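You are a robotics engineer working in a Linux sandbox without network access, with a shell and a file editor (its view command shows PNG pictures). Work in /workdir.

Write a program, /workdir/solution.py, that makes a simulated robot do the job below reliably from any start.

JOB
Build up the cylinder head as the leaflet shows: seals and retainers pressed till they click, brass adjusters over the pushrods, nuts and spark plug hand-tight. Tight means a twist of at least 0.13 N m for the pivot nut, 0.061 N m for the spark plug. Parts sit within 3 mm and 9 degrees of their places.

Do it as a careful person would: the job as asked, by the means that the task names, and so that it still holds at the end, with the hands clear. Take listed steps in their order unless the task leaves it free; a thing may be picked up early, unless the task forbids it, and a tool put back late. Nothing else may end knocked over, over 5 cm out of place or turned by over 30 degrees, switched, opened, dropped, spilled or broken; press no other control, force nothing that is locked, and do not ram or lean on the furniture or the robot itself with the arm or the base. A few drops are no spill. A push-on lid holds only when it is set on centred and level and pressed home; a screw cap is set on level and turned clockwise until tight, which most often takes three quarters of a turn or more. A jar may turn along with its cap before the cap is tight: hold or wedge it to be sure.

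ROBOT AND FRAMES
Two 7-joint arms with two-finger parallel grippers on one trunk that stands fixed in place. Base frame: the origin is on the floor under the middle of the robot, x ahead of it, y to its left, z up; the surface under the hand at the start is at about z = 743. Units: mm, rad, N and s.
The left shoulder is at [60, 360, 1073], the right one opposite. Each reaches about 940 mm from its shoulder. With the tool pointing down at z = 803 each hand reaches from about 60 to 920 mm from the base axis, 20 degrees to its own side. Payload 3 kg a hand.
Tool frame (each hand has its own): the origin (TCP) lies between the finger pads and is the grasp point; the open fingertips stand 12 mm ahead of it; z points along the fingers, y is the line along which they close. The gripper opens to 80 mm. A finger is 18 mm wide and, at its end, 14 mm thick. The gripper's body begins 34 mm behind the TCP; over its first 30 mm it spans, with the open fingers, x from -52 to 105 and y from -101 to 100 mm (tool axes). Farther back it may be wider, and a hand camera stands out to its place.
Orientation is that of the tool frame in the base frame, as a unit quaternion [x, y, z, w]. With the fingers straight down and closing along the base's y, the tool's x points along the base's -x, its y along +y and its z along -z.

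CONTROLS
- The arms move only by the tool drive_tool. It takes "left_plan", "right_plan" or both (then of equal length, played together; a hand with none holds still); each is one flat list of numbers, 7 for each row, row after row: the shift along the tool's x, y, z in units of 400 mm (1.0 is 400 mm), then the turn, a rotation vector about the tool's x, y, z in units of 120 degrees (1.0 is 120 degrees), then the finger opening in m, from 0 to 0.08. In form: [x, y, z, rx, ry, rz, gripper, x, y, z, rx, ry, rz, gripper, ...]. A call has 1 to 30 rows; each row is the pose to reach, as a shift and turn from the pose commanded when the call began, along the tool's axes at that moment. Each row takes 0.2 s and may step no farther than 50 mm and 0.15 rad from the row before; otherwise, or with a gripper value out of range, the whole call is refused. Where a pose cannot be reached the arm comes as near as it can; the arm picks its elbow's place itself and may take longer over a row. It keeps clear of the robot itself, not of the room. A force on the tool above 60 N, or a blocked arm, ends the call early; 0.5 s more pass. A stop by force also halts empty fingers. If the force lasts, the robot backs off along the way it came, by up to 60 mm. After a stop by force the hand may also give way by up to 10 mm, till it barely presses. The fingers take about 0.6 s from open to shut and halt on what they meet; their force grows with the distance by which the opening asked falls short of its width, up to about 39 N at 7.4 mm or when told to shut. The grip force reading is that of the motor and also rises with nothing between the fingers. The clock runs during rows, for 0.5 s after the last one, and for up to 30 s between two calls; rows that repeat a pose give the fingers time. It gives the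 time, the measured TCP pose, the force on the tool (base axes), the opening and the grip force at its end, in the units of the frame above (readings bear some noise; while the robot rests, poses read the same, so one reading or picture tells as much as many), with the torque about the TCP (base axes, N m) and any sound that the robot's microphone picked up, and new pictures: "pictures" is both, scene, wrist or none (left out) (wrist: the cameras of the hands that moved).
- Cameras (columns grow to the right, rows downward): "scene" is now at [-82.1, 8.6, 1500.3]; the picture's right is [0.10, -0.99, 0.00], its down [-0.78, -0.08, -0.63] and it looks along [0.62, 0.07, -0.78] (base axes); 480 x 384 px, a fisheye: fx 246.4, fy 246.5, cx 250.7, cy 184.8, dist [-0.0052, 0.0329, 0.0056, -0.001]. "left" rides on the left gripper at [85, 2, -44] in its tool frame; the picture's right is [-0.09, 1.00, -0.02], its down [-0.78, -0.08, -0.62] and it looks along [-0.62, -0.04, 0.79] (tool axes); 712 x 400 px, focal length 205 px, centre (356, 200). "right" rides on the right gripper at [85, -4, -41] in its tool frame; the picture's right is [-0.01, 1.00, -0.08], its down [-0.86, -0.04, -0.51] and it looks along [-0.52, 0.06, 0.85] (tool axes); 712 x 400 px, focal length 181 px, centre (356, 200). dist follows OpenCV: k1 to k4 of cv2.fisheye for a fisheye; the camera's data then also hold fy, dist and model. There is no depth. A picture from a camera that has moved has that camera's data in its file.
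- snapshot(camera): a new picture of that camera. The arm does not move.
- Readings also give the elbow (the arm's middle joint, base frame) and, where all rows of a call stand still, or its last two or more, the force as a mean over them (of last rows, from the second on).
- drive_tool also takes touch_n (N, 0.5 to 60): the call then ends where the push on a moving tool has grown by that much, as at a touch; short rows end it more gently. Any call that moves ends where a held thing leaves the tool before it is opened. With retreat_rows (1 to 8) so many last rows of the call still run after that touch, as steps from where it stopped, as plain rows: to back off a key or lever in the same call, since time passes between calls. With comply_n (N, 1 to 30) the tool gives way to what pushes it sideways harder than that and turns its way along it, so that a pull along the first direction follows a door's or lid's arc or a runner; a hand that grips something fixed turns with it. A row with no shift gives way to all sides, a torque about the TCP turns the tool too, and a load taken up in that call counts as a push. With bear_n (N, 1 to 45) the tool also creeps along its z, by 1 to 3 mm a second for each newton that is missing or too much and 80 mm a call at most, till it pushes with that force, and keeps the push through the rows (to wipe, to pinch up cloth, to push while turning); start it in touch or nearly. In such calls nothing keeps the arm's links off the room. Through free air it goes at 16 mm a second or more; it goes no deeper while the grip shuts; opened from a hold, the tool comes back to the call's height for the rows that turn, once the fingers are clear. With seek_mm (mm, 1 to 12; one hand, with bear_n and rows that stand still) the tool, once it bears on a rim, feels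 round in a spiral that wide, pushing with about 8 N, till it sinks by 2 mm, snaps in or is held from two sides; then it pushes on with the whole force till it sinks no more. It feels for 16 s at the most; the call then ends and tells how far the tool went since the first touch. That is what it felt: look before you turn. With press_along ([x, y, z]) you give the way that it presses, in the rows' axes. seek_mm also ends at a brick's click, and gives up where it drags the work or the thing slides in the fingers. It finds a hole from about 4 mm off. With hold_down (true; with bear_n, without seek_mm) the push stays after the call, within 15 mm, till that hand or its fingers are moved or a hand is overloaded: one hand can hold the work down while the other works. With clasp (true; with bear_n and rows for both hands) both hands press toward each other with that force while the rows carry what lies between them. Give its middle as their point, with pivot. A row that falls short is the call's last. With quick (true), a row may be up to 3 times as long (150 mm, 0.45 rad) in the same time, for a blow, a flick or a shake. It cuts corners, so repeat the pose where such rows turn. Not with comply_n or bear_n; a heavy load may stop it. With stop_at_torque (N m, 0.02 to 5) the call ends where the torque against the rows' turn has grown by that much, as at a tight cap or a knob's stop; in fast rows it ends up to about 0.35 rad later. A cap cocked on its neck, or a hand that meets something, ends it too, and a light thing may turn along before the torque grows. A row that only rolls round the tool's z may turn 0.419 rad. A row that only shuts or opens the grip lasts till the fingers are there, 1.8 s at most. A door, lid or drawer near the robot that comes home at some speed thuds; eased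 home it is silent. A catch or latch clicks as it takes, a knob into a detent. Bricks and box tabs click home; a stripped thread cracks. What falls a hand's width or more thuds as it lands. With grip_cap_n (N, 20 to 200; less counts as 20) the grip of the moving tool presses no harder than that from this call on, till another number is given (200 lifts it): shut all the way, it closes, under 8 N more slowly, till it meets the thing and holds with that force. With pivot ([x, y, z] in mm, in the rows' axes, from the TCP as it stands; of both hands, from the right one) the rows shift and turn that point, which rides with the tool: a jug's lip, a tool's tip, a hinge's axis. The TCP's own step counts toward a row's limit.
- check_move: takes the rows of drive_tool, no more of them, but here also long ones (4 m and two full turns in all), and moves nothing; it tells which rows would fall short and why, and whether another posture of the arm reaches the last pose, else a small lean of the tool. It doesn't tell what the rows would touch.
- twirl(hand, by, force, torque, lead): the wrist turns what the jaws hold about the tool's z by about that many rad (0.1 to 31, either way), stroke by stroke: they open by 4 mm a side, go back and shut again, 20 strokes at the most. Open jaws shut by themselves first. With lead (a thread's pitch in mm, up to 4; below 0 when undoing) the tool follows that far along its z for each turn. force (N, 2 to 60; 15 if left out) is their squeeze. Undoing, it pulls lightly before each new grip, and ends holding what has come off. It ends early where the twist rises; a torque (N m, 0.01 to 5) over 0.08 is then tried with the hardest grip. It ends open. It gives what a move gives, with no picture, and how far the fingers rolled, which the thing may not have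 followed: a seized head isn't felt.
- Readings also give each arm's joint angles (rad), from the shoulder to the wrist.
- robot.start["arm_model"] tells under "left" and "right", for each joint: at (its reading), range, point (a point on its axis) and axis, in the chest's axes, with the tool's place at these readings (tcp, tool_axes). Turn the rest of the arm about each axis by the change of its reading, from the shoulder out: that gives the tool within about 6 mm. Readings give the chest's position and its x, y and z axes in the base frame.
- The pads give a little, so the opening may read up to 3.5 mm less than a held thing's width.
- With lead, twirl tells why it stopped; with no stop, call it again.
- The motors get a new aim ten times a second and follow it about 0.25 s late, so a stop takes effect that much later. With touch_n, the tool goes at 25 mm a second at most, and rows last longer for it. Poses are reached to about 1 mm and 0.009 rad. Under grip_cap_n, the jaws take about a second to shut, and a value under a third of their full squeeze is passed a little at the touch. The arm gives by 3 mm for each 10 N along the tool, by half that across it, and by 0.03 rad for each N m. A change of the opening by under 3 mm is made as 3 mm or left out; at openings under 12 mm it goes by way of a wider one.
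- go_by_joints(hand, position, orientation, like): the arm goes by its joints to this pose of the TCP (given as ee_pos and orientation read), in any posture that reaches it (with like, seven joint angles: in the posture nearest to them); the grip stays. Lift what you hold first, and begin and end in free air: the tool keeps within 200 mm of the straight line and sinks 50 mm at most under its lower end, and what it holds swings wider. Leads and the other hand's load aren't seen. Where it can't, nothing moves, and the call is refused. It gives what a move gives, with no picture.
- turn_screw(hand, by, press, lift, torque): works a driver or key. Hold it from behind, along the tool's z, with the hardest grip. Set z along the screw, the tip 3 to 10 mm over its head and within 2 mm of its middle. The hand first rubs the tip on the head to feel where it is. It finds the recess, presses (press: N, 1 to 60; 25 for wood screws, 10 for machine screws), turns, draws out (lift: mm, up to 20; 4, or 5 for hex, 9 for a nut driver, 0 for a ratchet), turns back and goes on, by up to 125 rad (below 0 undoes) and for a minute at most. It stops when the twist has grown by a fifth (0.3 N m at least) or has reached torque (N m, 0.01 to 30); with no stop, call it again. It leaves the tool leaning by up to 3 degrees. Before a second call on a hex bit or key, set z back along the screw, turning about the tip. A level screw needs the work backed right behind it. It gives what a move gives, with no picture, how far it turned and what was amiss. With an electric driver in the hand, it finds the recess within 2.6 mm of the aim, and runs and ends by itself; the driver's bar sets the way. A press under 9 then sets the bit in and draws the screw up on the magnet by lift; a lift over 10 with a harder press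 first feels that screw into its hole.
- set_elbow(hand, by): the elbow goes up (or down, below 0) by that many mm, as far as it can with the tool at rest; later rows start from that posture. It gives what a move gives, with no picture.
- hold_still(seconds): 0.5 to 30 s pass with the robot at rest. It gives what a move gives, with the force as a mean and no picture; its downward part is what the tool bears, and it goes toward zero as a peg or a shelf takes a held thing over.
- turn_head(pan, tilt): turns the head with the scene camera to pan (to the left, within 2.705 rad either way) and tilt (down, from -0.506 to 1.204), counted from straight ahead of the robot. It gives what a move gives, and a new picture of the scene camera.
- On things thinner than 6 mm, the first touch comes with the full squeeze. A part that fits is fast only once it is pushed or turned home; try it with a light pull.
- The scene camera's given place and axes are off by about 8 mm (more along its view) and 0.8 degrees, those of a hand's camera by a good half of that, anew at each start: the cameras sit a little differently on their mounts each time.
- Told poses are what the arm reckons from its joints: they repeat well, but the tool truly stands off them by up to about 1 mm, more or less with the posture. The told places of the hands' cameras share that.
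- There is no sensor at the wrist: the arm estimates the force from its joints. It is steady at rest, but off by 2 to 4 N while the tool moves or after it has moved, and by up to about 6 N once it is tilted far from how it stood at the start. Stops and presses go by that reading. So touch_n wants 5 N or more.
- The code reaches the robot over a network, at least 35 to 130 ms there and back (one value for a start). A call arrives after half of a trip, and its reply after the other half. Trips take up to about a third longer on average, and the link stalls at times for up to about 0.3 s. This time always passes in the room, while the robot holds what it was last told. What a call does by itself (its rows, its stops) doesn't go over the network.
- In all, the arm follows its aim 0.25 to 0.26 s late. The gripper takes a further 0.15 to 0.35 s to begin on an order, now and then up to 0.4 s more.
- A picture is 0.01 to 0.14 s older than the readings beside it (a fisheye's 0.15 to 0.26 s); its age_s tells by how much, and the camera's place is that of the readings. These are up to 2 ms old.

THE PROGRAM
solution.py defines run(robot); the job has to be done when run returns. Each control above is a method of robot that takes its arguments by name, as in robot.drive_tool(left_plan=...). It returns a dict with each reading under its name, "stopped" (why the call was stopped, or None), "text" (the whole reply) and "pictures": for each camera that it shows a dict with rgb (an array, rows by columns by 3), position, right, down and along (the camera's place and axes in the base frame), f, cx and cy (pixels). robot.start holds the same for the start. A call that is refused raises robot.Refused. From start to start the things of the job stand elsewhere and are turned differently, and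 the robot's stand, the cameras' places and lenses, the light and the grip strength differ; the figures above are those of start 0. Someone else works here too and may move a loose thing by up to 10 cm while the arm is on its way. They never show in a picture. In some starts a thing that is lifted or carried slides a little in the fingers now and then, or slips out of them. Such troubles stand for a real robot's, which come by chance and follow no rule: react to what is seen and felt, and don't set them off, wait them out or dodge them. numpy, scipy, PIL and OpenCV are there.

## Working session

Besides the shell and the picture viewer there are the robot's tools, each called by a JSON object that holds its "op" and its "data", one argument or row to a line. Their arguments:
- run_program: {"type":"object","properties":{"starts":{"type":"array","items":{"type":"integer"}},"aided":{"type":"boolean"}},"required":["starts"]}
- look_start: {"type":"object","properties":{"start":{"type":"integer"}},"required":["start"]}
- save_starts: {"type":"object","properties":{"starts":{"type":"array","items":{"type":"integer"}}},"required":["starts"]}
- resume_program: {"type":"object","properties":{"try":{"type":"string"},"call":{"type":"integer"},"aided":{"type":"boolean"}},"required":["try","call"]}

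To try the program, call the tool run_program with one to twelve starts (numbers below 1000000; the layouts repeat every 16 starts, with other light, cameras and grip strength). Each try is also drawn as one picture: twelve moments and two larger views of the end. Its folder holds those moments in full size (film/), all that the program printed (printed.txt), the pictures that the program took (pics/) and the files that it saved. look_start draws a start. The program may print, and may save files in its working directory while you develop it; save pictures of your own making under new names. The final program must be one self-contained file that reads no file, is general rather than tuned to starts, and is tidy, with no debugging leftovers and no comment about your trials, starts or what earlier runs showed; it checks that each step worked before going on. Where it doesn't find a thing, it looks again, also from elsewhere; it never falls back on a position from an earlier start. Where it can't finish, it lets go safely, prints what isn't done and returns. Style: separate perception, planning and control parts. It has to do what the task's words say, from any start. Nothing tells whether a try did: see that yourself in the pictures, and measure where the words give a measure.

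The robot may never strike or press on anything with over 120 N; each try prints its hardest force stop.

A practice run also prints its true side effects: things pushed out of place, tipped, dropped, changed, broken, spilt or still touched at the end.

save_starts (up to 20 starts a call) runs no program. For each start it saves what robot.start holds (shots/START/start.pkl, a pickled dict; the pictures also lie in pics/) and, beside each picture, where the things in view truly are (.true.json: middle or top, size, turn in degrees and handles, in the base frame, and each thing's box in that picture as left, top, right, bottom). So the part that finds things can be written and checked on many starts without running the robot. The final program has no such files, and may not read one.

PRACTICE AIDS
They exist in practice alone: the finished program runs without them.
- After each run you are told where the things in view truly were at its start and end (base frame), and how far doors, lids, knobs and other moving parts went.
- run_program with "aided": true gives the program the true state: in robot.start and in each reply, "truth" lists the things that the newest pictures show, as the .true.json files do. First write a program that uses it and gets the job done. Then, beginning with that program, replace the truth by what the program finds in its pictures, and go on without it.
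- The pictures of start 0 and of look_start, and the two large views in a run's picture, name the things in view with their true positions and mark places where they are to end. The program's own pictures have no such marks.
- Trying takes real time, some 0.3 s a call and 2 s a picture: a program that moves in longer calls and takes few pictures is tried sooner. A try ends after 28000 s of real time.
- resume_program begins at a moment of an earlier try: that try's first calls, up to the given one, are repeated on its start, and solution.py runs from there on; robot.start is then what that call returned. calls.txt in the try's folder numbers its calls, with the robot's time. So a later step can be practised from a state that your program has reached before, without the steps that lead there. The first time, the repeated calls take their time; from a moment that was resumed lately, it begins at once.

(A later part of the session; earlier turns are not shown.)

{"op": "run_program", "data": {
  "starts": [122,127,123,116],
  "aided": true
}}

```text
start 122: the program ran to its end; ended at 191 s after 68 calls; force stops 0; side effects: none; picture: runs/029_start122/film.png
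truly, at the start (base frame, mm): valve spring middle [379.0, -89.0, 753.0], turned 72.0 degrees; pushrod middle [598.0, -303.0, 789.0], turned 88.0 degrees; rocker arm middle [459.0, -263.0, 749.0], turned -141.0 degrees; valve spring middle [615.0, 33.0, 753.0], turned 166.0 degrees; pushrod middle [598.0, -378.0, 789.0], turned 86.0 degrees; rocker arm middle [360.0, -318.0, 749.0], turned 5.0 degrees; stem seal middle [457.0, 106.0, 745.0], turned 79.0 degrees; spring retainer middle [537.0, 129.0, 744.0], turned -72.0 degrees; pivot nut middle [556.0, -483.0, 746.0], turned 42.0 degrees; stem seal middle [459.0, 39.0, 745.0], turned -96.0 degrees; spring retainer middle [469.0, -481.0, 744.0], turned 131.0 degrees; pivot nut middle [520.0, 256.0, 746.0], turned 7.0 degrees; spark plug middle [651.0, -459.0, 750.0], turned -36.0 degrees; leaflet middle [797.0, -134.0, 872.0], turned -91.0 degrees
truly, at the end (base frame, mm): valve spring middle [379.0, -89.0, 753.0], turned 72.0 degrees; pushrod middle [606.0, -85.0, 817.0], turned 83.0 degrees; rocker arm middle [459.0, -263.0, 749.0], turned -141.0 degrees; valve spring middle [615.0, 33.0, 753.0], turned 166.0 degrees; pushrod middle [602.0, -128.0, 817.0], turned -5.0 degrees; rocker arm middle [360.0, -318.0, 749.0], turned 5.0 degrees; stem seal middle [457.0, 106.0, 745.0], turned 79.0 degrees; spring retainer middle [537.0, 129.0, 744.0], turned -72.0 degrees; pivot nut middle [556.0, -483.0, 746.0], turned 42.0 degrees; stem seal middle [459.0, 39.0, 745.0], turned -96.0 degrees; spring retainer middle [469.0, -481.0, 744.0], turned 131.0 degrees; pivot nut middle [520.0, 256.0, 746.0], turned 7.0 degrees; spark plug middle [651.0, -459.0, 750.0], turned -36.0 degrees
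DROP 9 pushrod: the pushrod slipped out of the fingers
The cylinder head is built up.

start 127: the program ran to its end; ended at 297 s after 104 calls; force stops 0; side effects: none; picture: runs/029_start127/film.png
truly, at the start (base frame, mm): valve spring middle [449.0, -63.0, 757.0], turned -173.0 degrees; pushrod middle [641.0, -305.0, 791.0], turned 88.0 degrees; rocker arm middle [453.0, -138.0, 753.0], turned 79.0 degrees; valve spring middle [522.0, 91.0, 757.0], turned -81.0 degrees; pushrod middle [639.0, -352.0, 791.0], turned 88.0 degrees; rocker arm middle [668.0, 57.0, 753.0], turned -156.0 degrees; stem seal middle [410.0, 195.0, 750.0], turned -35.0 degrees; spring retainer middle [471.0, 291.0, 749.0], turned 172.0 degrees; pivot nut middle [395.0, 85.0, 751.0], turned 161.0 degrees; stem seal middle [496.0, -406.0, 750.0], turned 116.0 degrees; spring retainer middle [435.0, -189.0, 749.0], turned 86.0 degrees; pivot nut middle [556.0, 138.0, 751.0], turned -17.0 degrees; spark plug middle [450.0, -367.0, 754.0], turned -169.0 degrees
truly, at the end (base frame, mm): valve spring middle [449.0, -63.0, 757.0], turned -173.0 degrees; pushrod middle [633.0, -61.0, 818.0], turned 86.0 degrees; rocker arm middle [453.0, -138.0, 753.0], turned 79.0 degrees; valve spring middle [522.0, 91.0, 757.0], turned -81.0 degrees; pushrod middle [699.0, -155.0, 747.0], turned -7.0 degrees; rocker arm middle [668.0, 57.0, 753.0], turned -156.0 degrees; stem seal middle [410.0, 195.0, 750.0], turned -35.0 degrees; spring retainer middle [471.0, 291.0, 749.0], turned 172.0 degrees; pivot nut middle [395.0, 85.0, 751.0], turned 161.0 degrees; stem seal middle [496.0, -406.0, 750.0], turned 116.0 degrees; spring retainer middle [435.0, -189.0, 749.0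], turned 86.0 degrees; pivot nut middle [556.0, 138.0, 751.0], turned -17.0 degrees; spark plug middle [450.0, -367.0, 754.0], turned -169.0 degrees
DROP 8 pushrod: the pushrod slipped out of the fingers
pushrod: it lies where the hands cannot get at it
pushrod: it lies where the hands cannot get at it
pushrod: it lies where the hands cannot get at it
pushrod: it lies where the hands cannot get at it
Stopped: Impasse('the pushrod could not be fitted')
Not done: pushrod, rocker, rocker, nut, nut, plug

start 123: the program ran to its end; ended at 226 s after 76 calls; force stops 0; side effects: none; picture: runs/029_start123/film.png
truly, at the start (base frame, mm): valve spring middle [538.0, 556.0, 749.0], turned 17.0 degrees; pushrod middle [723.0, 7.0, 786.0], turned 100.0 degrees; rocker arm middle [678.0, -43.0, 745.0], turned -157.0 degrees; valve spring middle [577.0, 323.0, 749.0], turned -177.0 degrees; pushrod middle [740.0, -68.0, 786.0], turned 100.0 degrees; rocker arm middle [511.0, 85.0, 745.0], turned 64.0 degrees; stem seal middle [456.0, 507.0, 741.0], turned 72.0 degrees; spring retainer middle [525.0, 408.0, 740.0], turned 169.0 degrees; pivot nut middle [675.0, 328.0, 742.0], turned -15.0 degrees; stem seal middle [496.0, -40.0, 741.0], turned -102.0 degrees; spring retainer middle [546.0, -62.0, 740.0], turned -117.0 degrees; pivot nut middle [498.0, 212.0, 742.0], turned 137.0 degrees; spark plug middle [837.0, -96.0, 746.0], turned 81.0 degrees
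truly, at the end (base frame, mm): pushrod middle [677.0, 219.0, 815.0], turned 100.0 degrees; rocker arm middle [679.0, -43.0, 745.0], turned -157.0 degrees; valve spring middle [577.0, 323.0, 749.0], turned -177.0 degrees; pushrod middle [685.0, 175.0, 815.0], turned 115.0 degrees; rocker arm middle [511.0, 85.0, 745.0], turned 64.0 degrees; spring retainer middle [525.0, 408.0, 740.0], turned 169.0 degrees; pivot nut middle [675.0, 328.0, 742.0], turned -15.0 degrees; stem seal middle [496.0, -40.0, 741.0], turned -102.0 degrees; spring retainer middle [546.0, -62.0, 740.0], turned -117.0 degrees; pivot nut middle [498.0, 212.0, 742.0], turned 137.0 degrees; spark plug middle [837.0, -96.0, 746.0], turned 81.0 degrees; top tool cabinet drawer middle [80.0, -777.0, 848.0], slid to 0.0 (shut 0.0, open 375.0)
truly, parts that move: top tool cabinet drawer slides from 0 (shut) to 375 (open) mm: 0 at the start, 0 to 0 on the way, 0 at the end
DROP 6 pushrod: the pushrod slipped out of the fingers
pushrod: the pushrod is not where it was
The cylinder head is built up.

start 116: the program ran to its end; ended at 265 s after 87 calls; force stops 0; side effects: none; picture: runs/029_start116/film.png
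truly, at the start (base frame, mm): valve spring middle [726.0, -303.0, 754.0], turned 171.0 degrees; pushrod middle [709.0, -360.0, 788.0], turned 96.0 degrees; rocker arm middle [493.0, -186.0, 750.0], turned -139.0 degrees; valve spring middle [507.0, -106.0, 754.0], turned 97.0 degrees; pushrod middle [698.0, -429.0, 788.0], turned 83.0 degrees; rocker arm middle [500.0, -459.0, 750.0], turned -145.0 degrees; spring retainer middle [623.0, 58.0, 745.0], turned -110.0 degrees; pivot nut middle [552.0, -84.0, 748.0], turned 31.0 degrees; stem seal middle [459.0, -344.0, 747.0], turned -128.0 degrees; spring retainer middle [593.0, -564.0, 745.0], turned -14.0 degrees; pivot nut middle [558.0, 10.0, 748.0], turned -115.0 degrees; spark plug middle [470.0, -270.0, 751.0], turned -9.0 degrees
truly, at the end (base frame, mm): valve spring middle [727.0, -311.0, 754.0], turned 173.0 degrees; pushrod middle [713.0, -181.0, 814.0], turned -158.0 degrees; rocker arm middle [493.0, -186.0, 750.0], turned -139.0 degrees; valve spring middle [507.0, -106.0, 754.0], turned 97.0 degrees; pushrod middle [718.0, -139.0, 814.0], turned 93.0 degrees; rocker arm middle [500.0, -459.0, 750.0], turned -145.0 degrees; spring retainer middle [623.0, 58.0, 745.0], turned -110.0 degrees; pivot nut middle [552.0, -84.0, 748.0], turned 31.0 degrees; stem seal middle [459.0, -344.0, 747.0], turned -128.0 degrees; spring retainer middle [593.0, -564.0, 745.0], turned -14.0 degrees; pivot nut middle [558.0, 10.0, 748.0], turned -115.0 degrees; spark plug middle [470.0, -270.0, 751.0], turned -9.0 degrees
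DROP 6 pushrod: the pushrod slipped out of the fingers
pushrod: it did not go in
The cylinder head is built up.
```

```bash
cd /workdir && cat dev/mk.sh && dev/mk.sh rec && wc -l solution.py && python3 -c "import ast;ast.parse(open('solution.py').read())" && tail -40 solution.py
```

```text
#!/bin/bash
cd /workdir; cat src/*.py > solution.py; for f in "$@"; do cat dev/$f.py >> solution.py; done; python3 -m py_compile solution.py; rm -rf __pycache__
2488 solution.py
            self.crew.travel(rest_stance(self.arm.hand))


def run(robot):
    fitter = Fitter(robot)
    try:
        fitter.build()
    except Exception as trouble:
        print(f"Stopped: {trouble!r}")
    fitter.withdraw()
    if fitter.todo:
        print("Not done:", ", ".join(kind for kind, _ in fitter.todo))
    else:
        print("The cylinder head is built up.")


import pickle as _pickle, traceback as _tb
class _Rec:
    def __init__(s, robot):
        s.robot=robot; s.Refused=robot.Refused; s.start=robot.start; s.log=[('start',{},s.slim(robot.start))]
    def slim(s, r):
        r=dict(r); r['pictures']={c:{k:v for k,v in p.items() if k!='rgb'} for c,p in (r.get('pictures') or {}).items()}; return r
    def __getattr__(s, name):
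        def call(**kw):
            try: r=getattr(s.robot,name)(**kw)
            except s.Refused as e: s.log.append((name,kw,str(e))); raise
            s.log.append((name,kw,s.slim(r))); return r
        return call
_run=run
def run(robot):
    rec=_Rec(robot)
    try: _run(rec)
    except Exception: print(_tb.format_exc()[-900:])
    _pickle.dump(rec.log,open('log.pkl','wb'))
_build=Fitter.build
def _b(self):
    try: _build(self)
    except (Impasse,Setback): raise
    except Exception: print(_tb.format_exc()[-700:]); raise
Fitter.build=_b
```

{"op": "run_program", "data": {
  "starts": [128,129,130,131,132,133,134,135,136,137],
  "aided": true
}}

```text
start 128: the program ran to its end; ended at 1188 s after 281 calls; force stops 0; side effects: none; picture: runs/030_start128/film.png
truly, at the start (base frame, mm): valve spring middle [592.0, 136.0, 757.0], turned -175.0 degrees; pushrod middle [610.0, -399.0, 792.0], turned 81.0 degrees; rocker arm middle [459.0, -197.0, 752.0], turned -168.0 degrees; valve spring middle [583.0, 79.0, 757.0], turned 162.0 degrees; pushrod middle [602.0, -448.0, 792.0], turned 81.0 degrees; rocker arm middle [489.0, -491.0, 752.0], turned 91.0 degrees; stem seal middle [685.0, -46.0, 749.0], turned -167.0 degrees; spring retainer middle [410.0, -453.0, 748.0], turned 67.0 degrees; pivot nut middle [487.0, -112.0, 750.0], turned -60.0 degrees; stem seal middle [438.0, -243.0, 749.0], turned 70.0 degrees; spring retainer middle [642.0, 17.0, 748.0], turned -92.0 degrees; pivot nut middle [684.0, -13.0, 750.0], turned -133.0 degrees; spark plug middle [392.0, -372.0, 754.0], turned 16.0 degrees; leaflet middle [824.0, -259.0, 868.0], turned -91.0 degrees
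truly, at the end (base frame, mm): valve spring middle [585.0, -148.0, 838.0], turned 155.0 degrees; pushrod middle [628.0, -199.0, 820.0], turned 83.0 degrees; rocker arm middle [604.0, -196.0, 871.0], turned -99.0 degrees; valve spring middle [578.0, -191.0, 838.0], turned -168.0 degrees; pushrod middle [635.0, -156.0, 820.0], turned 82.0 degrees; rocker arm middle [611.0, -153.0, 871.0], turned -99.0 degrees; stem seal middle [585.0, -148.0, 834.0], turned -138.0 degrees; spring retainer middle [585.0, -148.0, 856.0], turned 67.0 degrees; pivot nut middle [603.0, -195.0, 879.0], turned -113.0 degrees; stem seal middle [578.0, -191.0, 834.0], turned 49.0 degrees; spring retainer middle [578.0, -191.0, 856.0], turned -93.0 degrees; pivot nut middle [610.0, -152.0, 879.0], turned -174.0 degrees; spark plug middle [594.0, -248.0, 847.0], turned -164.0 degrees
The cylinder head is built up.

start 129: the program ran to its end; ended at 1144 s after 310 calls; force stops 0; side effects: none; picture: runs/030_start129/film.png
truly, at the start (base frame, mm): valve spring middle [364.0, 186.0, 749.0], turned -50.0 degrees; pushrod middle [546.0, -192.0, 786.0], turned 92.0 degrees; rocker arm middle [320.0, -147.0, 745.0], turned -171.0 degrees; valve spring middle [600.0, -12.0, 749.0], turned 30.0 degrees; pushrod middle [549.0, -244.0, 786.0], turned 92.0 degrees; rocker arm middle [283.0, 262.0, 745.0], turned -103.0 degrees; stem seal middle [471.0, -244.0, 741.0], turned 67.0 degrees; spring retainer middle [436.0, 257.0, 740.0], turned -80.0 degrees; pivot nut middle [469.0, -137.0, 742.0], turned -84.0 degrees; stem seal middle [500.0, 224.0, 741.0], turned 12.0 degrees; spring retainer middle [610.0, 69.0, 740.0], turned 47.0 degrees; pivot nut middle [707.0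, 264.0, 742.0], turned 54.0 degrees; spark plug middle [623.0, -350.0, 746.0], turned -177.0 degrees; leaflet middle [740.0, -11.0, 859.0], turned -87.0 degrees
truly, at the end (base frame, mm): valve spring middle [472.0, 2.0, 834.0], turned -49.0 degrees; rocker arm middle [497.0, 2.0, 868.0], turned -87.0 degrees; valve spring middle [470.0, 47.0, 834.0], turned 168.0 degrees; pushrod middle [525.0, 4.0, 815.0], turned 96.0 degrees; rocker arm middle [495.0, 49.0, 868.0], turned -87.0 degrees; spring retainer middle [469.0, 47.0, 853.0], turned -80.0 degrees; pivot nut middle [498.0, 3.0, 877.0], turned -125.0 degrees; spring retainer middle [471.0, 2.0, 853.0], turned 67.0 degrees; pivot nut middle [496.0, 48.0, 877.0], turned 113.0 degrees; spark plug middle [500.0, -53.0, 843.0], turned -156.0 degrees
plug: the plug is not where it was
The cylinder head is built up.

start 130: the program ran to its end; ended at 998 s after 424 calls; force stops 0; side effects: none; picture: runs/030_start130/film.png
truly, at the start (base frame, mm): valve spring middle [459.0, -18.0, 758.0], turned -85.0 degrees; pushrod middle [681.0, -164.0, 794.0], turned 105.0 degrees; rocker arm middle [463.0, 328.0, 753.0], turned -36.0 degrees; valve spring middle [355.0, 72.0, 758.0], turned 63.0 degrees; pushrod middle [694.0, -213.0, 794.0], turned 105.0 degrees; rocker arm middle [493.0, 194.0, 753.0], turned -157.0 degrees; stem seal middle [578.0, -111.0, 750.0], turned 156.0 degrees; spring retainer middle [535.0, 142.0, 748.0], turned 42.0 degrees; pivot nut middle [417.0, 125.0, 751.0], turned 31.0 degrees; stem seal middle [578.0, 161.0, 750.0], turned -121.0 degrees; spring retainer middle [589.0, 276.0, 748.0], turned 35.0 degrees; pivot nut middle [497.0, -76.0, 751.0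], turned -15.0 degrees; spark plug middle [771.0, -237.0, 755.0], turned -95.0 degrees; leaflet middle [775.0, 93.0, 869.0], turned -75.0 degrees
truly, at the end (base frame, mm): valve spring middle [554.0, 53.0, 841.0], turned -86.0 degrees; pushrod middle [605.0, 67.0, 822.0], turned 111.0 degrees; rocker arm middle [463.0, 328.0, 753.0], turned -36.0 degrees; valve spring middle [566.0, 10.0, 841.0], turned 63.0 degrees; pushrod middle [641.0, -5.0, 808.0], turned 154.0 degrees; rocker arm middle [429.0, -4.0, 753.0], turned -75.0 degrees; spring retainer middle [566.0, 10.0, 860.0], turned 163.0 degrees; pivot nut middle [417.0, 125.0, 751.0], turned 31.0 degrees; spring retainer middle [554.0, 53.0, 860.0], turned 34.0 degrees; pivot nut middle [497.0, -76.0, 751.0], turned -15.0 degrees; spark plug middle [771.0, -237.0, 755.0], turned -95.0 degrees
seal: the seal is not where it was
pushrod: the pushrod slipped out of the fingers
pushrod: it is nowhere to be seen
pushrod: it lies where the hands cannot get at it
pushrod: it is nowhere to be seen
pushrod: it lies where the hands cannot get at it
pushrod: it is nowhere to be seen
pushrod: it is nowhere to be seen
pushrod: it lies where the hands cannot get at it
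pushrod: it is nowhere to be seen
pushrod: it lies where the hands cannot get at it
pushrod: it lies where the hands cannot get at it
pushrod: it is nowhere to be seen
Stopped: Impasse('the pushrod could not be fitted')
Not done: pushrod, rocker, rocker, nut, nut, plug

start 131: the program ran to its end; ended at 601 s after 230 calls; force stops 0; side effects: none; picture: runs/030_start131/film.png
truly, at the start (base frame, mm): valve spring middle [431.0, 25.0, 751.0], turned 43.0 degrees; pushrod middle [661.0, -319.0, 785.0], turned 86.0 degrees; rocker arm middle [449.0, -228.0, 747.0], turned -71.0 degrees; valve spring middle [602.0, 173.0, 751.0], turned -129.0 degrees; pushrod middle [658.0, -367.0, 785.0], turned 86.0 degrees; rocker arm middle [571.0, -440.0, 747.0], turned 58.0 degrees; stem seal middle [540.0, -293.0, 744.0], turned -17.0 degrees; spring retainer middle [465.0, 123.0, 742.0], turned 35.0 degrees; pivot nut middle [712.0, 8.0, 745.0], turned -126.0 degrees; stem seal middle [530.0, -38.0, 744.0], turned 169.0 degrees; spring retainer middle [573.0, -285.0, 742.0], turned -44.0 degrees; pivot nut middle [650.0, 146.0, 745.0], turned -71.0 degrees; spark plug middle [516.0, -405.0, 748.0], turned 1.0 degrees
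truly, at the end (base frame, mm): valve spring middle [610.0, -115.0, 830.0], turned 42.0 degrees; pushrod middle [753.0, -174.0, 741.0], turned -1.0 degrees; rocker arm middle [449.0, -228.0, 747.0], turned -71.0 degrees; valve spring middle [613.0, -72.0, 830.0], turned -130.0 degrees; pushrod middle [663.0, -76.0, 812.0], turned 77.0 degrees; rocker arm middle [571.0, -440.0, 747.0], turned 58.0 degrees; spring retainer middle [610.0, -114.0, 847.0], turned 36.0 degrees; spring retainer middle [613.0, -72.0, 847.0], turned -53.0 degrees; pivot nut middle [650.0, 146.0, 745.0], turned -71.0 degrees; spark plug middle [516.0, -405.0, 748.0], turned 1.0 degrees
pushrod: the pushrod slipped out of the fingers
pushrod: it lies where the hands cannot get at it
pushrod: it lies where the hands cannot get at it
pushrod: it lies where the hands cannot get at it
pushrod: it lies where the hands cannot get at it
pushrod: it lies where the hands cannot get at it
pushrod: it lies where the hands cannot get at it
Stopped: Impasse('the pushrod could not be fitted')
Not done: pushrod, rocker, rocker, nut, nut, plug

start 132: the program ran to its end; ended at 1192 s after 348 calls; force stops 0; side effects: vg plug on the floor; picture: runs/030_start132/film.png
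truly, at the start (base frame, mm): valve spring middle [726.0, -303.0, 754.0], turned 171.0 degrees; pushrod middle [709.0, -360.0, 788.0], turned 96.0 degrees; rocker arm middle [493.0, -186.0, 750.0], turned -139.0 degrees; valve spring middle [507.0, -106.0, 754.0], turned 97.0 degrees; pushrod middle [698.0, -429.0, 788.0], turned 83.0 degrees; rocker arm middle [500.0, -459.0, 750.0], turned -145.0 degrees; stem seal middle [754.0, -51.0, 747.0], turned 61.0 degrees; spring retainer middle [623.0, 58.0, 745.0], turned -110.0 degrees; pivot nut middle [552.0, -84.0, 748.0], turned 31.0 degrees; stem seal middle [459.0, -344.0, 747.0], turned -128.0 degrees; spring retainer middle [593.0, -564.0, 745.0], turned -14.0 degrees; pivot nut middle [558.0, 10.0, 748.0], turned -115.0 degrees; spark plug middle [470.0, -270.0, 751.0], turned -9.0 degrees
truly, at the end (base frame, mm): valve spring middle [665.0, -174.0, 831.0], turned 106.0 degrees; rocker arm middle [693.0, -136.0, 862.0], turned -97.0 degrees; valve spring middle [669.0, -134.0, 831.0], turned 97.0 degrees; rocker arm middle [688.0, -178.0, 862.0], turned -97.0 degrees; spring retainer middle [665.0, -174.0, 848.0], turned -110.0 degrees; pivot nut middle [694.0, -136.0, 870.0], turned 33.0 degrees; spring retainer middle [670.0, -133.0, 848.0], turned -18.0 degrees; pivot nut middle [689.0, -177.0, 870.0], turned -87.0 degrees; spark plug middle [244.0, 432.0, 11.0], turned 105.0 degrees
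the rocker has slid in the fingers
plug: the plug slipped out of the fingers
plug: it is nowhere to be seen
plug: it is nowhere to be seen
plug: it is nowhere to be seen
plug: it is nowhere to be seen
plug: it is nowhere to be seen
plug: it is nowhere to be seen
Stopped: Impasse('the plug could not be fitted')
Not done: plug

start 133: the program ran to its end; ended at 1162 s after 298 calls; force stops 0; side effects: none; picture: runs/030_start133/film.png
truly, at the start (base frame, mm): valve spring middle [543.0, -18.0, 750.0], turned 2.0 degrees; pushrod middle [706.0, -357.0, 784.0], turned 83.0 degrees; rocker arm middle [621.0, -346.0, 746.0], turned 66.0 degrees; valve spring middle [669.0, 123.0, 750.0], turned -71.0 degrees; pushrod middle [700.0, -405.0, 784.0], turned 83.0 degrees; rocker arm middle [502.0, -159.0, 746.0], turned 2.0 degrees; stem seal middle [547.0, -143.0, 742.0], turned 122.0 degrees; spring retainer middle [606.0, -283.0, 741.0], turned -19.0 degrees; pivot nut middle [647.0, -422.0, 743.0], turned 94.0 degrees; stem seal middle [577.0, 28.0, 742.0], turned 177.0 degrees; pivot nut middle [557.0, -272.0, 743.0], turned 111.0 degrees; spark plug middle [670.0, -246.0, 765.0], turned -44.0 degrees
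truly, at the end (base frame, mm): valve spring middle [670.0, -108.0, 829.0], turned -9.0 degrees; pushrod middle [715.0, -156.0, 811.0], turned 96.0 degrees; rocker arm middle [697.0, -111.0, 861.0], turned -97.0 degrees; valve spring middle [665.0, -149.0, 829.0], turned -71.0 degrees; pushrod middle [720.0, -114.0, 811.0], turned 86.0 degrees; rocker arm middle [689.0, -153.0, 861.0], turned -97.0 degrees; spring retainer middle [671.0, -108.0, 847.0], turned -59.0 degrees; pivot nut middle [690.0, -153.0, 869.0], turned 175.0 degrees; spring retainer middle [666.0, -150.0, 847.0], turned 61.0 degrees; pivot nut middle [696.0, -111.0, 869.0], turned -179.0 degrees; spark plug middle [684.0, -205.0, 838.0], turned -158.0 degrees
pushrod: the pushrod slipped out of the fingers
The cylinder head is built up.

start 134: the program ran to its end; ended at 1172 s after 331 calls; force stops 0; side effects: none; picture: runs/030_start134/film.png
truly, at the start (base frame, mm): valve spring middle [645.0, 47.0, 751.0], turned -74.0 degrees; pushrod middle [527.0, -540.0, 784.0], turned 56.0 degrees; rocker arm middle [642.0, -176.0, 747.0], turned 61.0 degrees; valve spring middle [806.0, -229.0, 751.0], turned -122.0 degrees; pushrod middle [501.0, -579.0, 784.0], turned 56.0 degrees; rocker arm middle [726.0, -248.0, 747.0], turned 63.0 degrees; spring retainer middle [707.0, -32.0, 742.0], turned -122.0 degrees; pivot nut middle [763.0, -184.0, 744.0], turned 152.0 degrees; stem seal middle [516.0, -272.0, 743.0], turned 20.0 degrees; spring retainer middle [527.0, -218.0, 742.0], turned -142.0 degrees; pivot nut middle [330.0, -583.0, 744.0], turned 62.0 degrees; spark plug middle [339.0, -526.0, 748.0], turned -108.0 degrees
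truly, at the end (base frame, mm): valve spring middle [587.0, -336.0, 827.0], turned -74.0 degrees; pushrod middle [650.0, -330.0, 810.0], turned 51.0 degrees; rocker arm middle [607.0, -350.0, 858.0], turned -125.0 degrees; valve spring middle [610.0, -302.0, 827.0], turned -113.0 degrees; pushrod middle [627.0, -364.0, 810.0], turned 51.0 degrees; rocker arm middle [632.0, -316.0, 858.0], turned -124.0 degrees; spring retainer middle [611.0, -302.0, 844.0], turned -123.0 degrees; pivot nut middle [608.0, -350.0, 866.0], turned 147.0 degrees; stem seal middle [587.0, -336.0, 824.0], turned -7.0 degrees; spring retainer middle [587.0, -336.0, 844.0], turned -142.0 degrees; pivot nut middle [631.0, -316.0, 866.0], turned 90.0 degrees; spark plug middle [579.0, -392.0, 836.0], turned -99.0 degrees
seal: the grip missed
rocker: the rocker slipped out of the fingers
rocker: the rocker slipped out of the fingers
the nut has slid in the fingers
The cylinder head is built up.

start 135: the program ran to its end; ended at 1097 s after 284 calls; force stops 0; side effects: none; picture: runs/030_start135/film.png
truly, at the start (base frame, mm): valve spring middle [509.0, 83.0, 752.0], turned -84.0 degrees; pushrod middle [635.0, -382.0, 788.0], turned 81.0 degrees; rocker arm middle [560.0, 165.0, 747.0], turned 166.0 degrees; valve spring middle [635.0, -38.0, 752.0], turned -13.0 degrees; pushrod middle [627.0, -432.0, 788.0], turned 81.0 degrees; rocker arm middle [701.0, -12.0, 747.0], turned 102.0 degrees; stem seal middle [488.0, -224.0, 743.0], turned -131.0 degrees; spring retainer middle [504.0, 183.0, 742.0], turned 164.0 degrees; pivot nut middle [529.0, -326.0, 744.0], turned -165.0 degrees; stem seal middle [826.0, 44.0, 743.0], turned 133.0 degrees; spring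 retainer middle [694.0, -400.0, 742.0], turned -60.0 degrees; pivot nut middle [454.0, 142.0, 744.0], turned 100.0 degrees; spark plug middle [586.0, -448.0, 748.0], turned 67.0 degrees
truly, at the end (base frame, mm): valve spring middle [599.0, -177.0, 835.0], turned -84.0 degrees; pushrod middle [650.0, -184.0, 816.0], turned 83.0 degrees; rocker arm middle [632.0, -135.0, 869.0], turned -98.0 degrees; valve spring middle [604.0, -131.0, 835.0], turned 53.0 degrees; pushrod middle [657.0, -140.0, 816.0], turned 83.0 degrees; rocker arm middle [625.0, -179.0, 869.0], turned -99.0 degrees; spring retainer middle [605.0, -132.0, 853.0], turned 165.0 degrees; pivot nut middle [631.0, -136.0, 877.0], turned 104.0 degrees; spring retainer middle [598.0, -176.0, 853.0], turned 128.0 degrees; pivot nut middle [624.0, -180.0, 877.0], turned -19.0 degrees; spark plug middle [616.0, -234.0, 844.0], turned -96.0 degrees
The cylinder head is built up.

start 136: the program ran to its end; ended at 1176 s after 291 calls; force stops 0; side effects: none; picture: runs/030_start136/film.png
truly, at the start (base frame, mm): valve spring middle [679.0, 241.0, 750.0], turned -150.0 degrees; pushrod middle [769.0, -224.0, 784.0], turned 91.0 degrees; rocker arm middle [570.0, 185.0, 746.0], turned -14.0 degrees; valve spring middle [542.0, 294.0, 750.0], turned -80.0 degrees; pushrod middle [770.0, -272.0, 784.0], turned 91.0 degrees; rocker arm middle [580.0, -298.0, 746.0], turned -150.0 degrees; stem seal middle [607.0, -211.0, 742.0], turned -115.0 degrees; spring retainer middle [515.0, 78.0, 741.0], turned -88.0 degrees; pivot nut middle [581.0, -63.0, 743.0], turned 30.0 degrees; spring retainer middle [877.0, 277.0, 741.0], turned 174.0 degrees; pivot nut middle [623.0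, 216.0, 743.0], turned -104.0 degrees; spark plug middle [692.0, -264.0, 747.0], turned -163.0 degrees
truly, at the end (base frame, mm): valve spring middle [700.0, -24.0, 829.0], turned -150.0 degrees; pushrod middle [749.0, -23.0, 811.0], turned 92.0 degrees; rocker arm middle [723.0, 19.0, 860.0], turned -89.0 degrees; valve spring middle [700.0, 18.0, 829.0], turned -80.0 degrees; pushrod middle [749.0, 20.0, 811.0], turned 93.0 degrees; rocker arm middle [724.0, -23.0, 860.0], turned -89.0 degrees; spring retainer middle [699.0, 18.0, 846.0], turned -88.0 degrees; pivot nut middle [724.0, 19.0, 869.0], turned -60.0 degrees; spring retainer middle [700.0, -24.0, 846.0], turned 174.0 degrees; pivot nut middle [725.0, -23.0, 869.0], turned -176.0 degrees; spark plug middle [726.0, -75.0, 837.0], turned 43.0 degrees
nut: the nut is not where it was
The cylinder head is built up.

start 137: the program ran to its end; ended at 1330 s after 359 calls; force stops 0; side effects: none; picture: runs/030_start137/film.png
truly, at the start (base frame, mm): valve spring middle [438.0, 129.0, 746.0], turned -169.0 degrees; pushrod middle [674.0, -56.0, 780.0], turned 92.0 degrees; rocker arm middle [424.0, 361.0, 742.0], turned 176.0 degrees; valve spring middle [395.0, 213.0, 746.0], turned 61.0 degrees; pushrod middle [703.0, -125.0, 780.0], turned 104.0 degrees; rocker arm middle [565.0, -117.0, 742.0], turned 43.0 degrees; stem seal middle [424.0, 67.0, 739.0], turned -8.0 degrees; spring retainer middle [745.0, -38.0, 738.0], turned -103.0 degrees; pivot nut middle [368.0, 152.0, 740.0], turned 64.0 degrees; stem seal middle [469.0, 479.0, 739.0], turned -58.0 degrees; spring retainer middle [449.0, 8.0, 738.0], turned 160.0 degrees; spark plug middle [490.0, -116.0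, 744.0], turned -34.0 degrees; leaflet middle [846.0, 91.0, 859.0], turned -77.0 degrees
truly, at the end (base frame, mm): valve spring middle [569.0, 142.0, 825.0], turned -169.0 degrees; pushrod middle [627.0, 112.0, 807.0], turned -75.0 degrees; rocker arm middle [603.0, 107.0, 856.0], turned -76.0 degrees; valve spring middle [578.0, 100.0, 825.0], turned 60.0 degrees; pushrod middle [617.0, 153.0, 807.0], turned 110.0 degrees; rocker arm middle [593.0, 148.0, 856.0], turned -76.0 degrees; spring retainer middle [579.0, 100.0, 842.0], turned -123.0 degrees; pivot nut middle [592.0, 147.0, 864.0], turned 75.0 degrees; spring retainer middle [568.0, 141.0, 842.0], turned 160.0 degrees; pivot nut middle [603.0, 107.0, 864.0], turned 111.0 degrees; spark plug middle [616.0, 57.0, 833.0], turned 29.0 degrees
pushrod: the nut is not where it was
pushrod: the pushrod is not where it was
The cylinder head is built up.
```

```bash
cd /workdir/dev && cat r8.py && cat r29.py && cat calls.py && cat par.sh
```

```text
from lib import *
for tag in sys.argv[1:]:
    L=load(rundir(tag)+'/log.pkl')
    for n,(name,kw,r) in enumerate(L):
        if not isinstance(r,str) and 'left the tool' in str(r.get('stopped')):
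            h='left' if 'left_plan' in kw else 'right'; p=L[n-1][2]; P=Pose(p[h+'_ee_pos'],Rotation.from_quat(p[h+'_orientation']).as_matrix())
            row=int(r['stopped'].split('row ')[1].split()[0]); rows=P.apply(np.reshape(kw[h+'_plan'],(-1,7))[:,:3]*400)
            print(tag,n,'row',row,'dt',round(r['t']-p['t'],1),'z',(rows[:row+1,2]-P.p[2]).round(),'at',r[h+'_ee_pos'],'grip',p[h+'_gripper_force'])
            t0=min(p['truth'],key=lambda t:norm(t['centre']-P.p)); print('   was',t0['name'],t0['centre'],t0['yaw'],t0['foot_top_z'])
            for m in range(n,n+2):
                T=[t for t in L[m][2].get('truth',[]) if t['name']==t0['name']]; print('   ',m,L[m][2]['t'],[(t['centre'],t['yaw'],t['foot_top_z']) for t in T])
from lib import *
tag,n0,n1=sys.argv[1],int(sys.argv[2]),int(sys.argv[3])
def pk(R,r,self,part,grasp):
    if R.n>n0:
        t=true_near(R,part.middle,R.n-1); print(R.n,'pick',grasp.hand,'tilt %.0f yaw %.0f'%(np.degrees(grasp.stance.tilt),np.degrees(grasp.stance.yaw)),'up %.2f'%part.uprightness,'axis %.0f'%np.degrees(heading(part.level_axis)),part.middle.round(),'w %.1f'%grasp.width,self.arm.opening,'| true',t['centre'],t['yaw'],t['foot_top_z'])
def pd(R,r,self,st):
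    if R.n>n0: print(R.n,'   put tilt %.0f yaw %.0f'%(np.degrees(st.tilt),np.degrees(st.yaw)),'up after %.2f'%self.bench.loose[-1].uprightness)
replay(tag,n1,Fitter__pick=pk,Fitter__put_down=pd)
import sys,glob,pickle,numpy as np
tag=sys.argv[1]; d=sorted(glob.glob(f'/workdir/runs/*_start{tag}' if '_' not in tag else f'/workdir/runs/{tag}'))[-1]
L=pickle.load(open(d+'/log.pkl','rb')); a,b=(list(map(int,sys.argv[2:]))+[len(L)])[:2]; a%=len(L)
for n in range(a,min(b+1,len(L))):
    name,kw,r=L[n]; h=kw.get('hand') or kw.get('camera') or ('left' if 'left_plan' in kw else 'right')
    o={k:(np.round(v,2).tolist() if not isinstance(v,str) else v) for k,v in kw.items() if 'plan' not in k and k not in('hand','press_along','pictures')}
    if isinstance(r,str): print(n,name,'REFUSED',r[:200]); continue
    if name=='check_move': print(n,name,r['text'][:200]); continue
    if h+'_ee_pos' not in r: print(n,name); continue
    print(n,name[:5],h[0],len(kw.get(h+'_plan',[]))//7,'t%.0f'%r['t'],*r[h+'_ee_pos'],'F',*np.round(r[h+'_ft_force']).astype(int),'op',r[h+'_opening'],'P'*bool(r['pictures']),*[f'{k[:5]}={v}' for k,v in o.items() if k not in('touch_n','force','lead')],str(r['stopped'] or '').split('hand): ')[-1].replace('the force on the tool changed by as much as was asked','TOUCH').split(';')[0][:60],r.get('heard') or '',r.get('fingers rolled',''))
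#!/bin/bash
# par.sh script args... : split args over two processes
export OMP_NUM_THREADS=1 OPENBLAS_NUM_THREADS=1; cd /workdir/dev; f=$1; shift; n=$(( ($#+1)/2 ))
python3 $f "${@:1:$n}" > /tmp/o1 2>&1 & python3 $f "${@:$((n+1))}" > /tmp/o2 2>&1; wait; cat /tmp/o1 /tmp/o2
```

View /workdir/runs/030_start130/film.png

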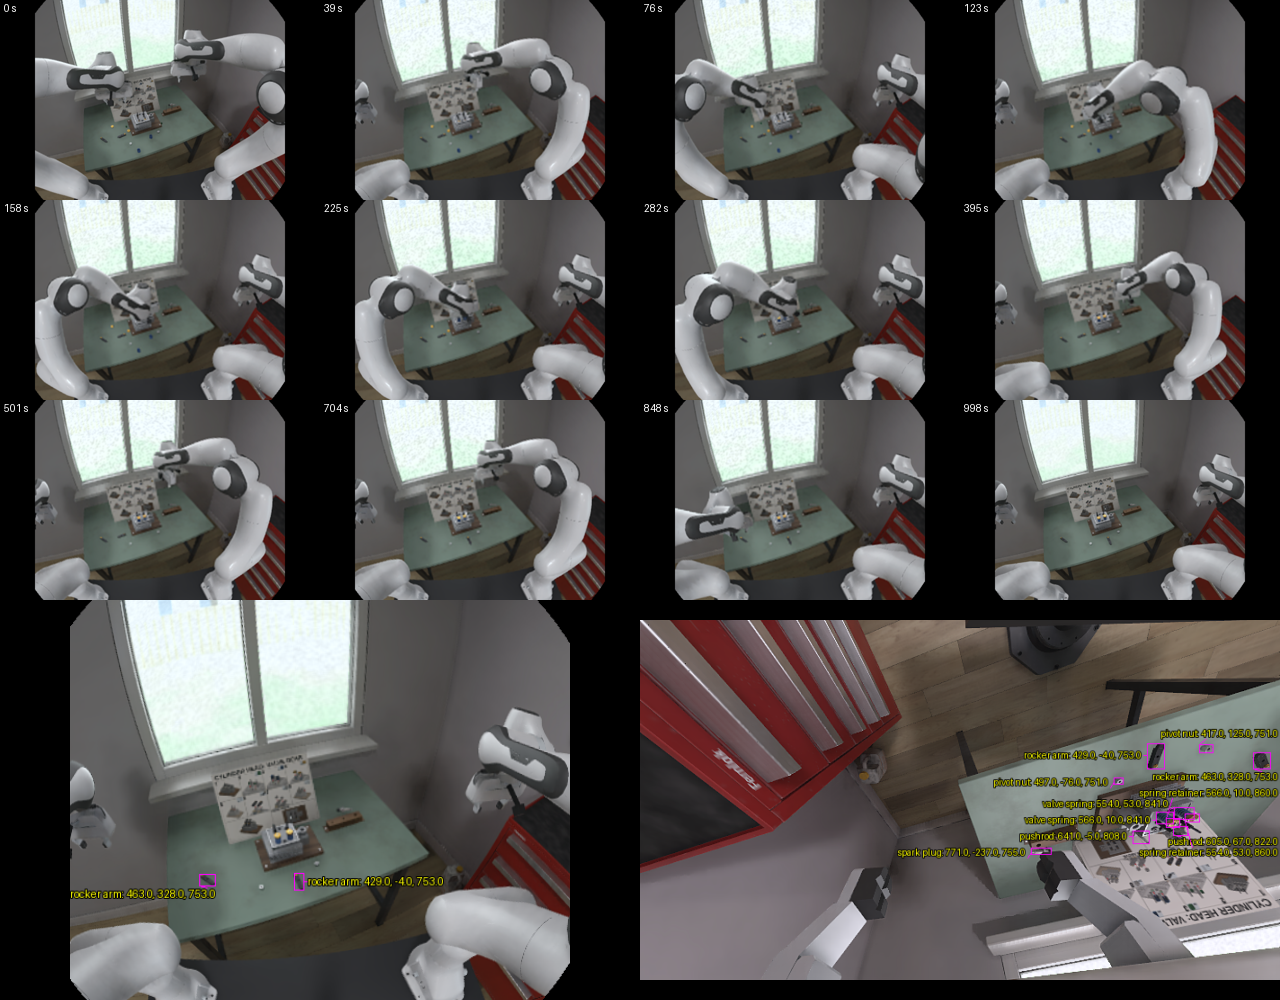

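```bash
cd /workdir/dev && export OMP_NUM_THREADS=1 OPENBLAS_NUM_THREADS=1 && python3 r8.py 030_start130 030_start131 030_start132 030_start133 030_start134
```

```text
030_start130 159 row 16 dt 3.6 z [ 12.  35.  47.  47.  57.  77.  98. 108. 108. 108. 108. 108. 108. 108. 108. 108. 108.] at [612.1, 44.7, 941.2] grip 42.3
   was pushrod [694.0, -213.0, 794.0] 105.0 [748.0, 840.0]
    159 324.7 [([681.0, -164.0, 794.0], 105.0, [748.0, 840.0]), ([630.0, -7.0, 811.0], 155.0, [765.0, 857.0])]
    160 326.1 [([681.0, -164.0, 794.0], 105.0, [748.0, 840.0]), ([641.0, -5.0, 808.0], 154.0, [762.0, 853.0])]
030_start131 117 row 11 dt 2.8 z [11. 34. 45. 45. 45. 45. 45. 44. 44. 57. 83. 96.] at [676.5, -182.1, 890.0] grip 43.6
   was pushrod [661.0, -320.0, 785.0] 86.0 [742.0, 829.0]
    117 257.5 [([709.0, -156.0, 761.0], 119.0, [746.0, 776.0]), ([658.0, -367.0, 785.0], 86.0, [742.0, 829.0])]
    118 259.1 [([753.0, -174.0, 741.0], -1.0, [738.0, 745.0]), ([658.0, -367.0, 785.0], 86.0, [742.0, 829.0])]
030_start132 235 row 5 dt 1.6 z [ 14.  42.  83. 111. 125. 125.] at [481.9, -272.3, 879.2] grip 59.3
   was spark plug [470.0, -270.0, 751.0] -11.0 [741.0, 761.0]
    235 886.5 [([364.0, -257.0, 672.0], 34.0, [637.0, 707.0])]
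    236 888.7 [([244.0, 432.0, 11.0], 105.0, [-3.0, 26.0])]
030_start133 184 row 5 dt 1.5 z [11. 34. 45. 45. 45. 45.] at [705.5, -340.3, 866.9] grip 30.4
   was pushrod [705.0, -357.0, 784.0] 91.0 [741.0, 828.0]
    184 394.7 [([706.0, -358.0, 784.0], 93.0, [741.0, 828.0]), ([720.0, -114.0, 811.0], 86.0, [768.0, 855.0])]
    185 396.2 [([706.0, -358.0, 784.0], 93.0, [741.0, 828.0]), ([720.0, -114.0, 811.0], 86.0, [768.0, 855.0])]
030_start134 208 row 7 dt 1.8 z [ 12.  37.  74. 110. 135. 147. 147. 147.] at [627.1, -167.7, 899.2] grip 61.1
   was rocker arm [642.0, -176.0, 747.0] 61.0 [738.0, 755.0]
    208 378.6 [([638.0, -172.0, 747.0], 61.0, [738.0, 755.0]), ([726.0, -248.0, 747.0], 63.0, [738.0, 755.0])]
    209 380.2 [([638.0, -172.0, 747.0], 61.0, [738.0, 755.0]), ([726.0, -248.0, 747.0], 63.0, [738.0, 755.0])]
030_start134 230 row 6 dt 1.6 z [ 12.  37.  74. 111. 135. 148. 148.] at [623.0, -165.1, 891.7] grip 61.0
   was rocker arm [638.0, -172.0, 747.0] 61.0 [738.0, 755.0]
    230 429.7 [([552.0, -142.0, 751.0], 125.0, [741.0, 762.0]), ([632.0, -316.0, 858.0], -124.0, [850.0, 867.0])]
    231 431.1 [([536.0, -146.0, 747.0], -122.0, [738.0, 755.0]), ([632.0, -316.0, 858.0], -124.0, [850.0, 867.0])]
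```

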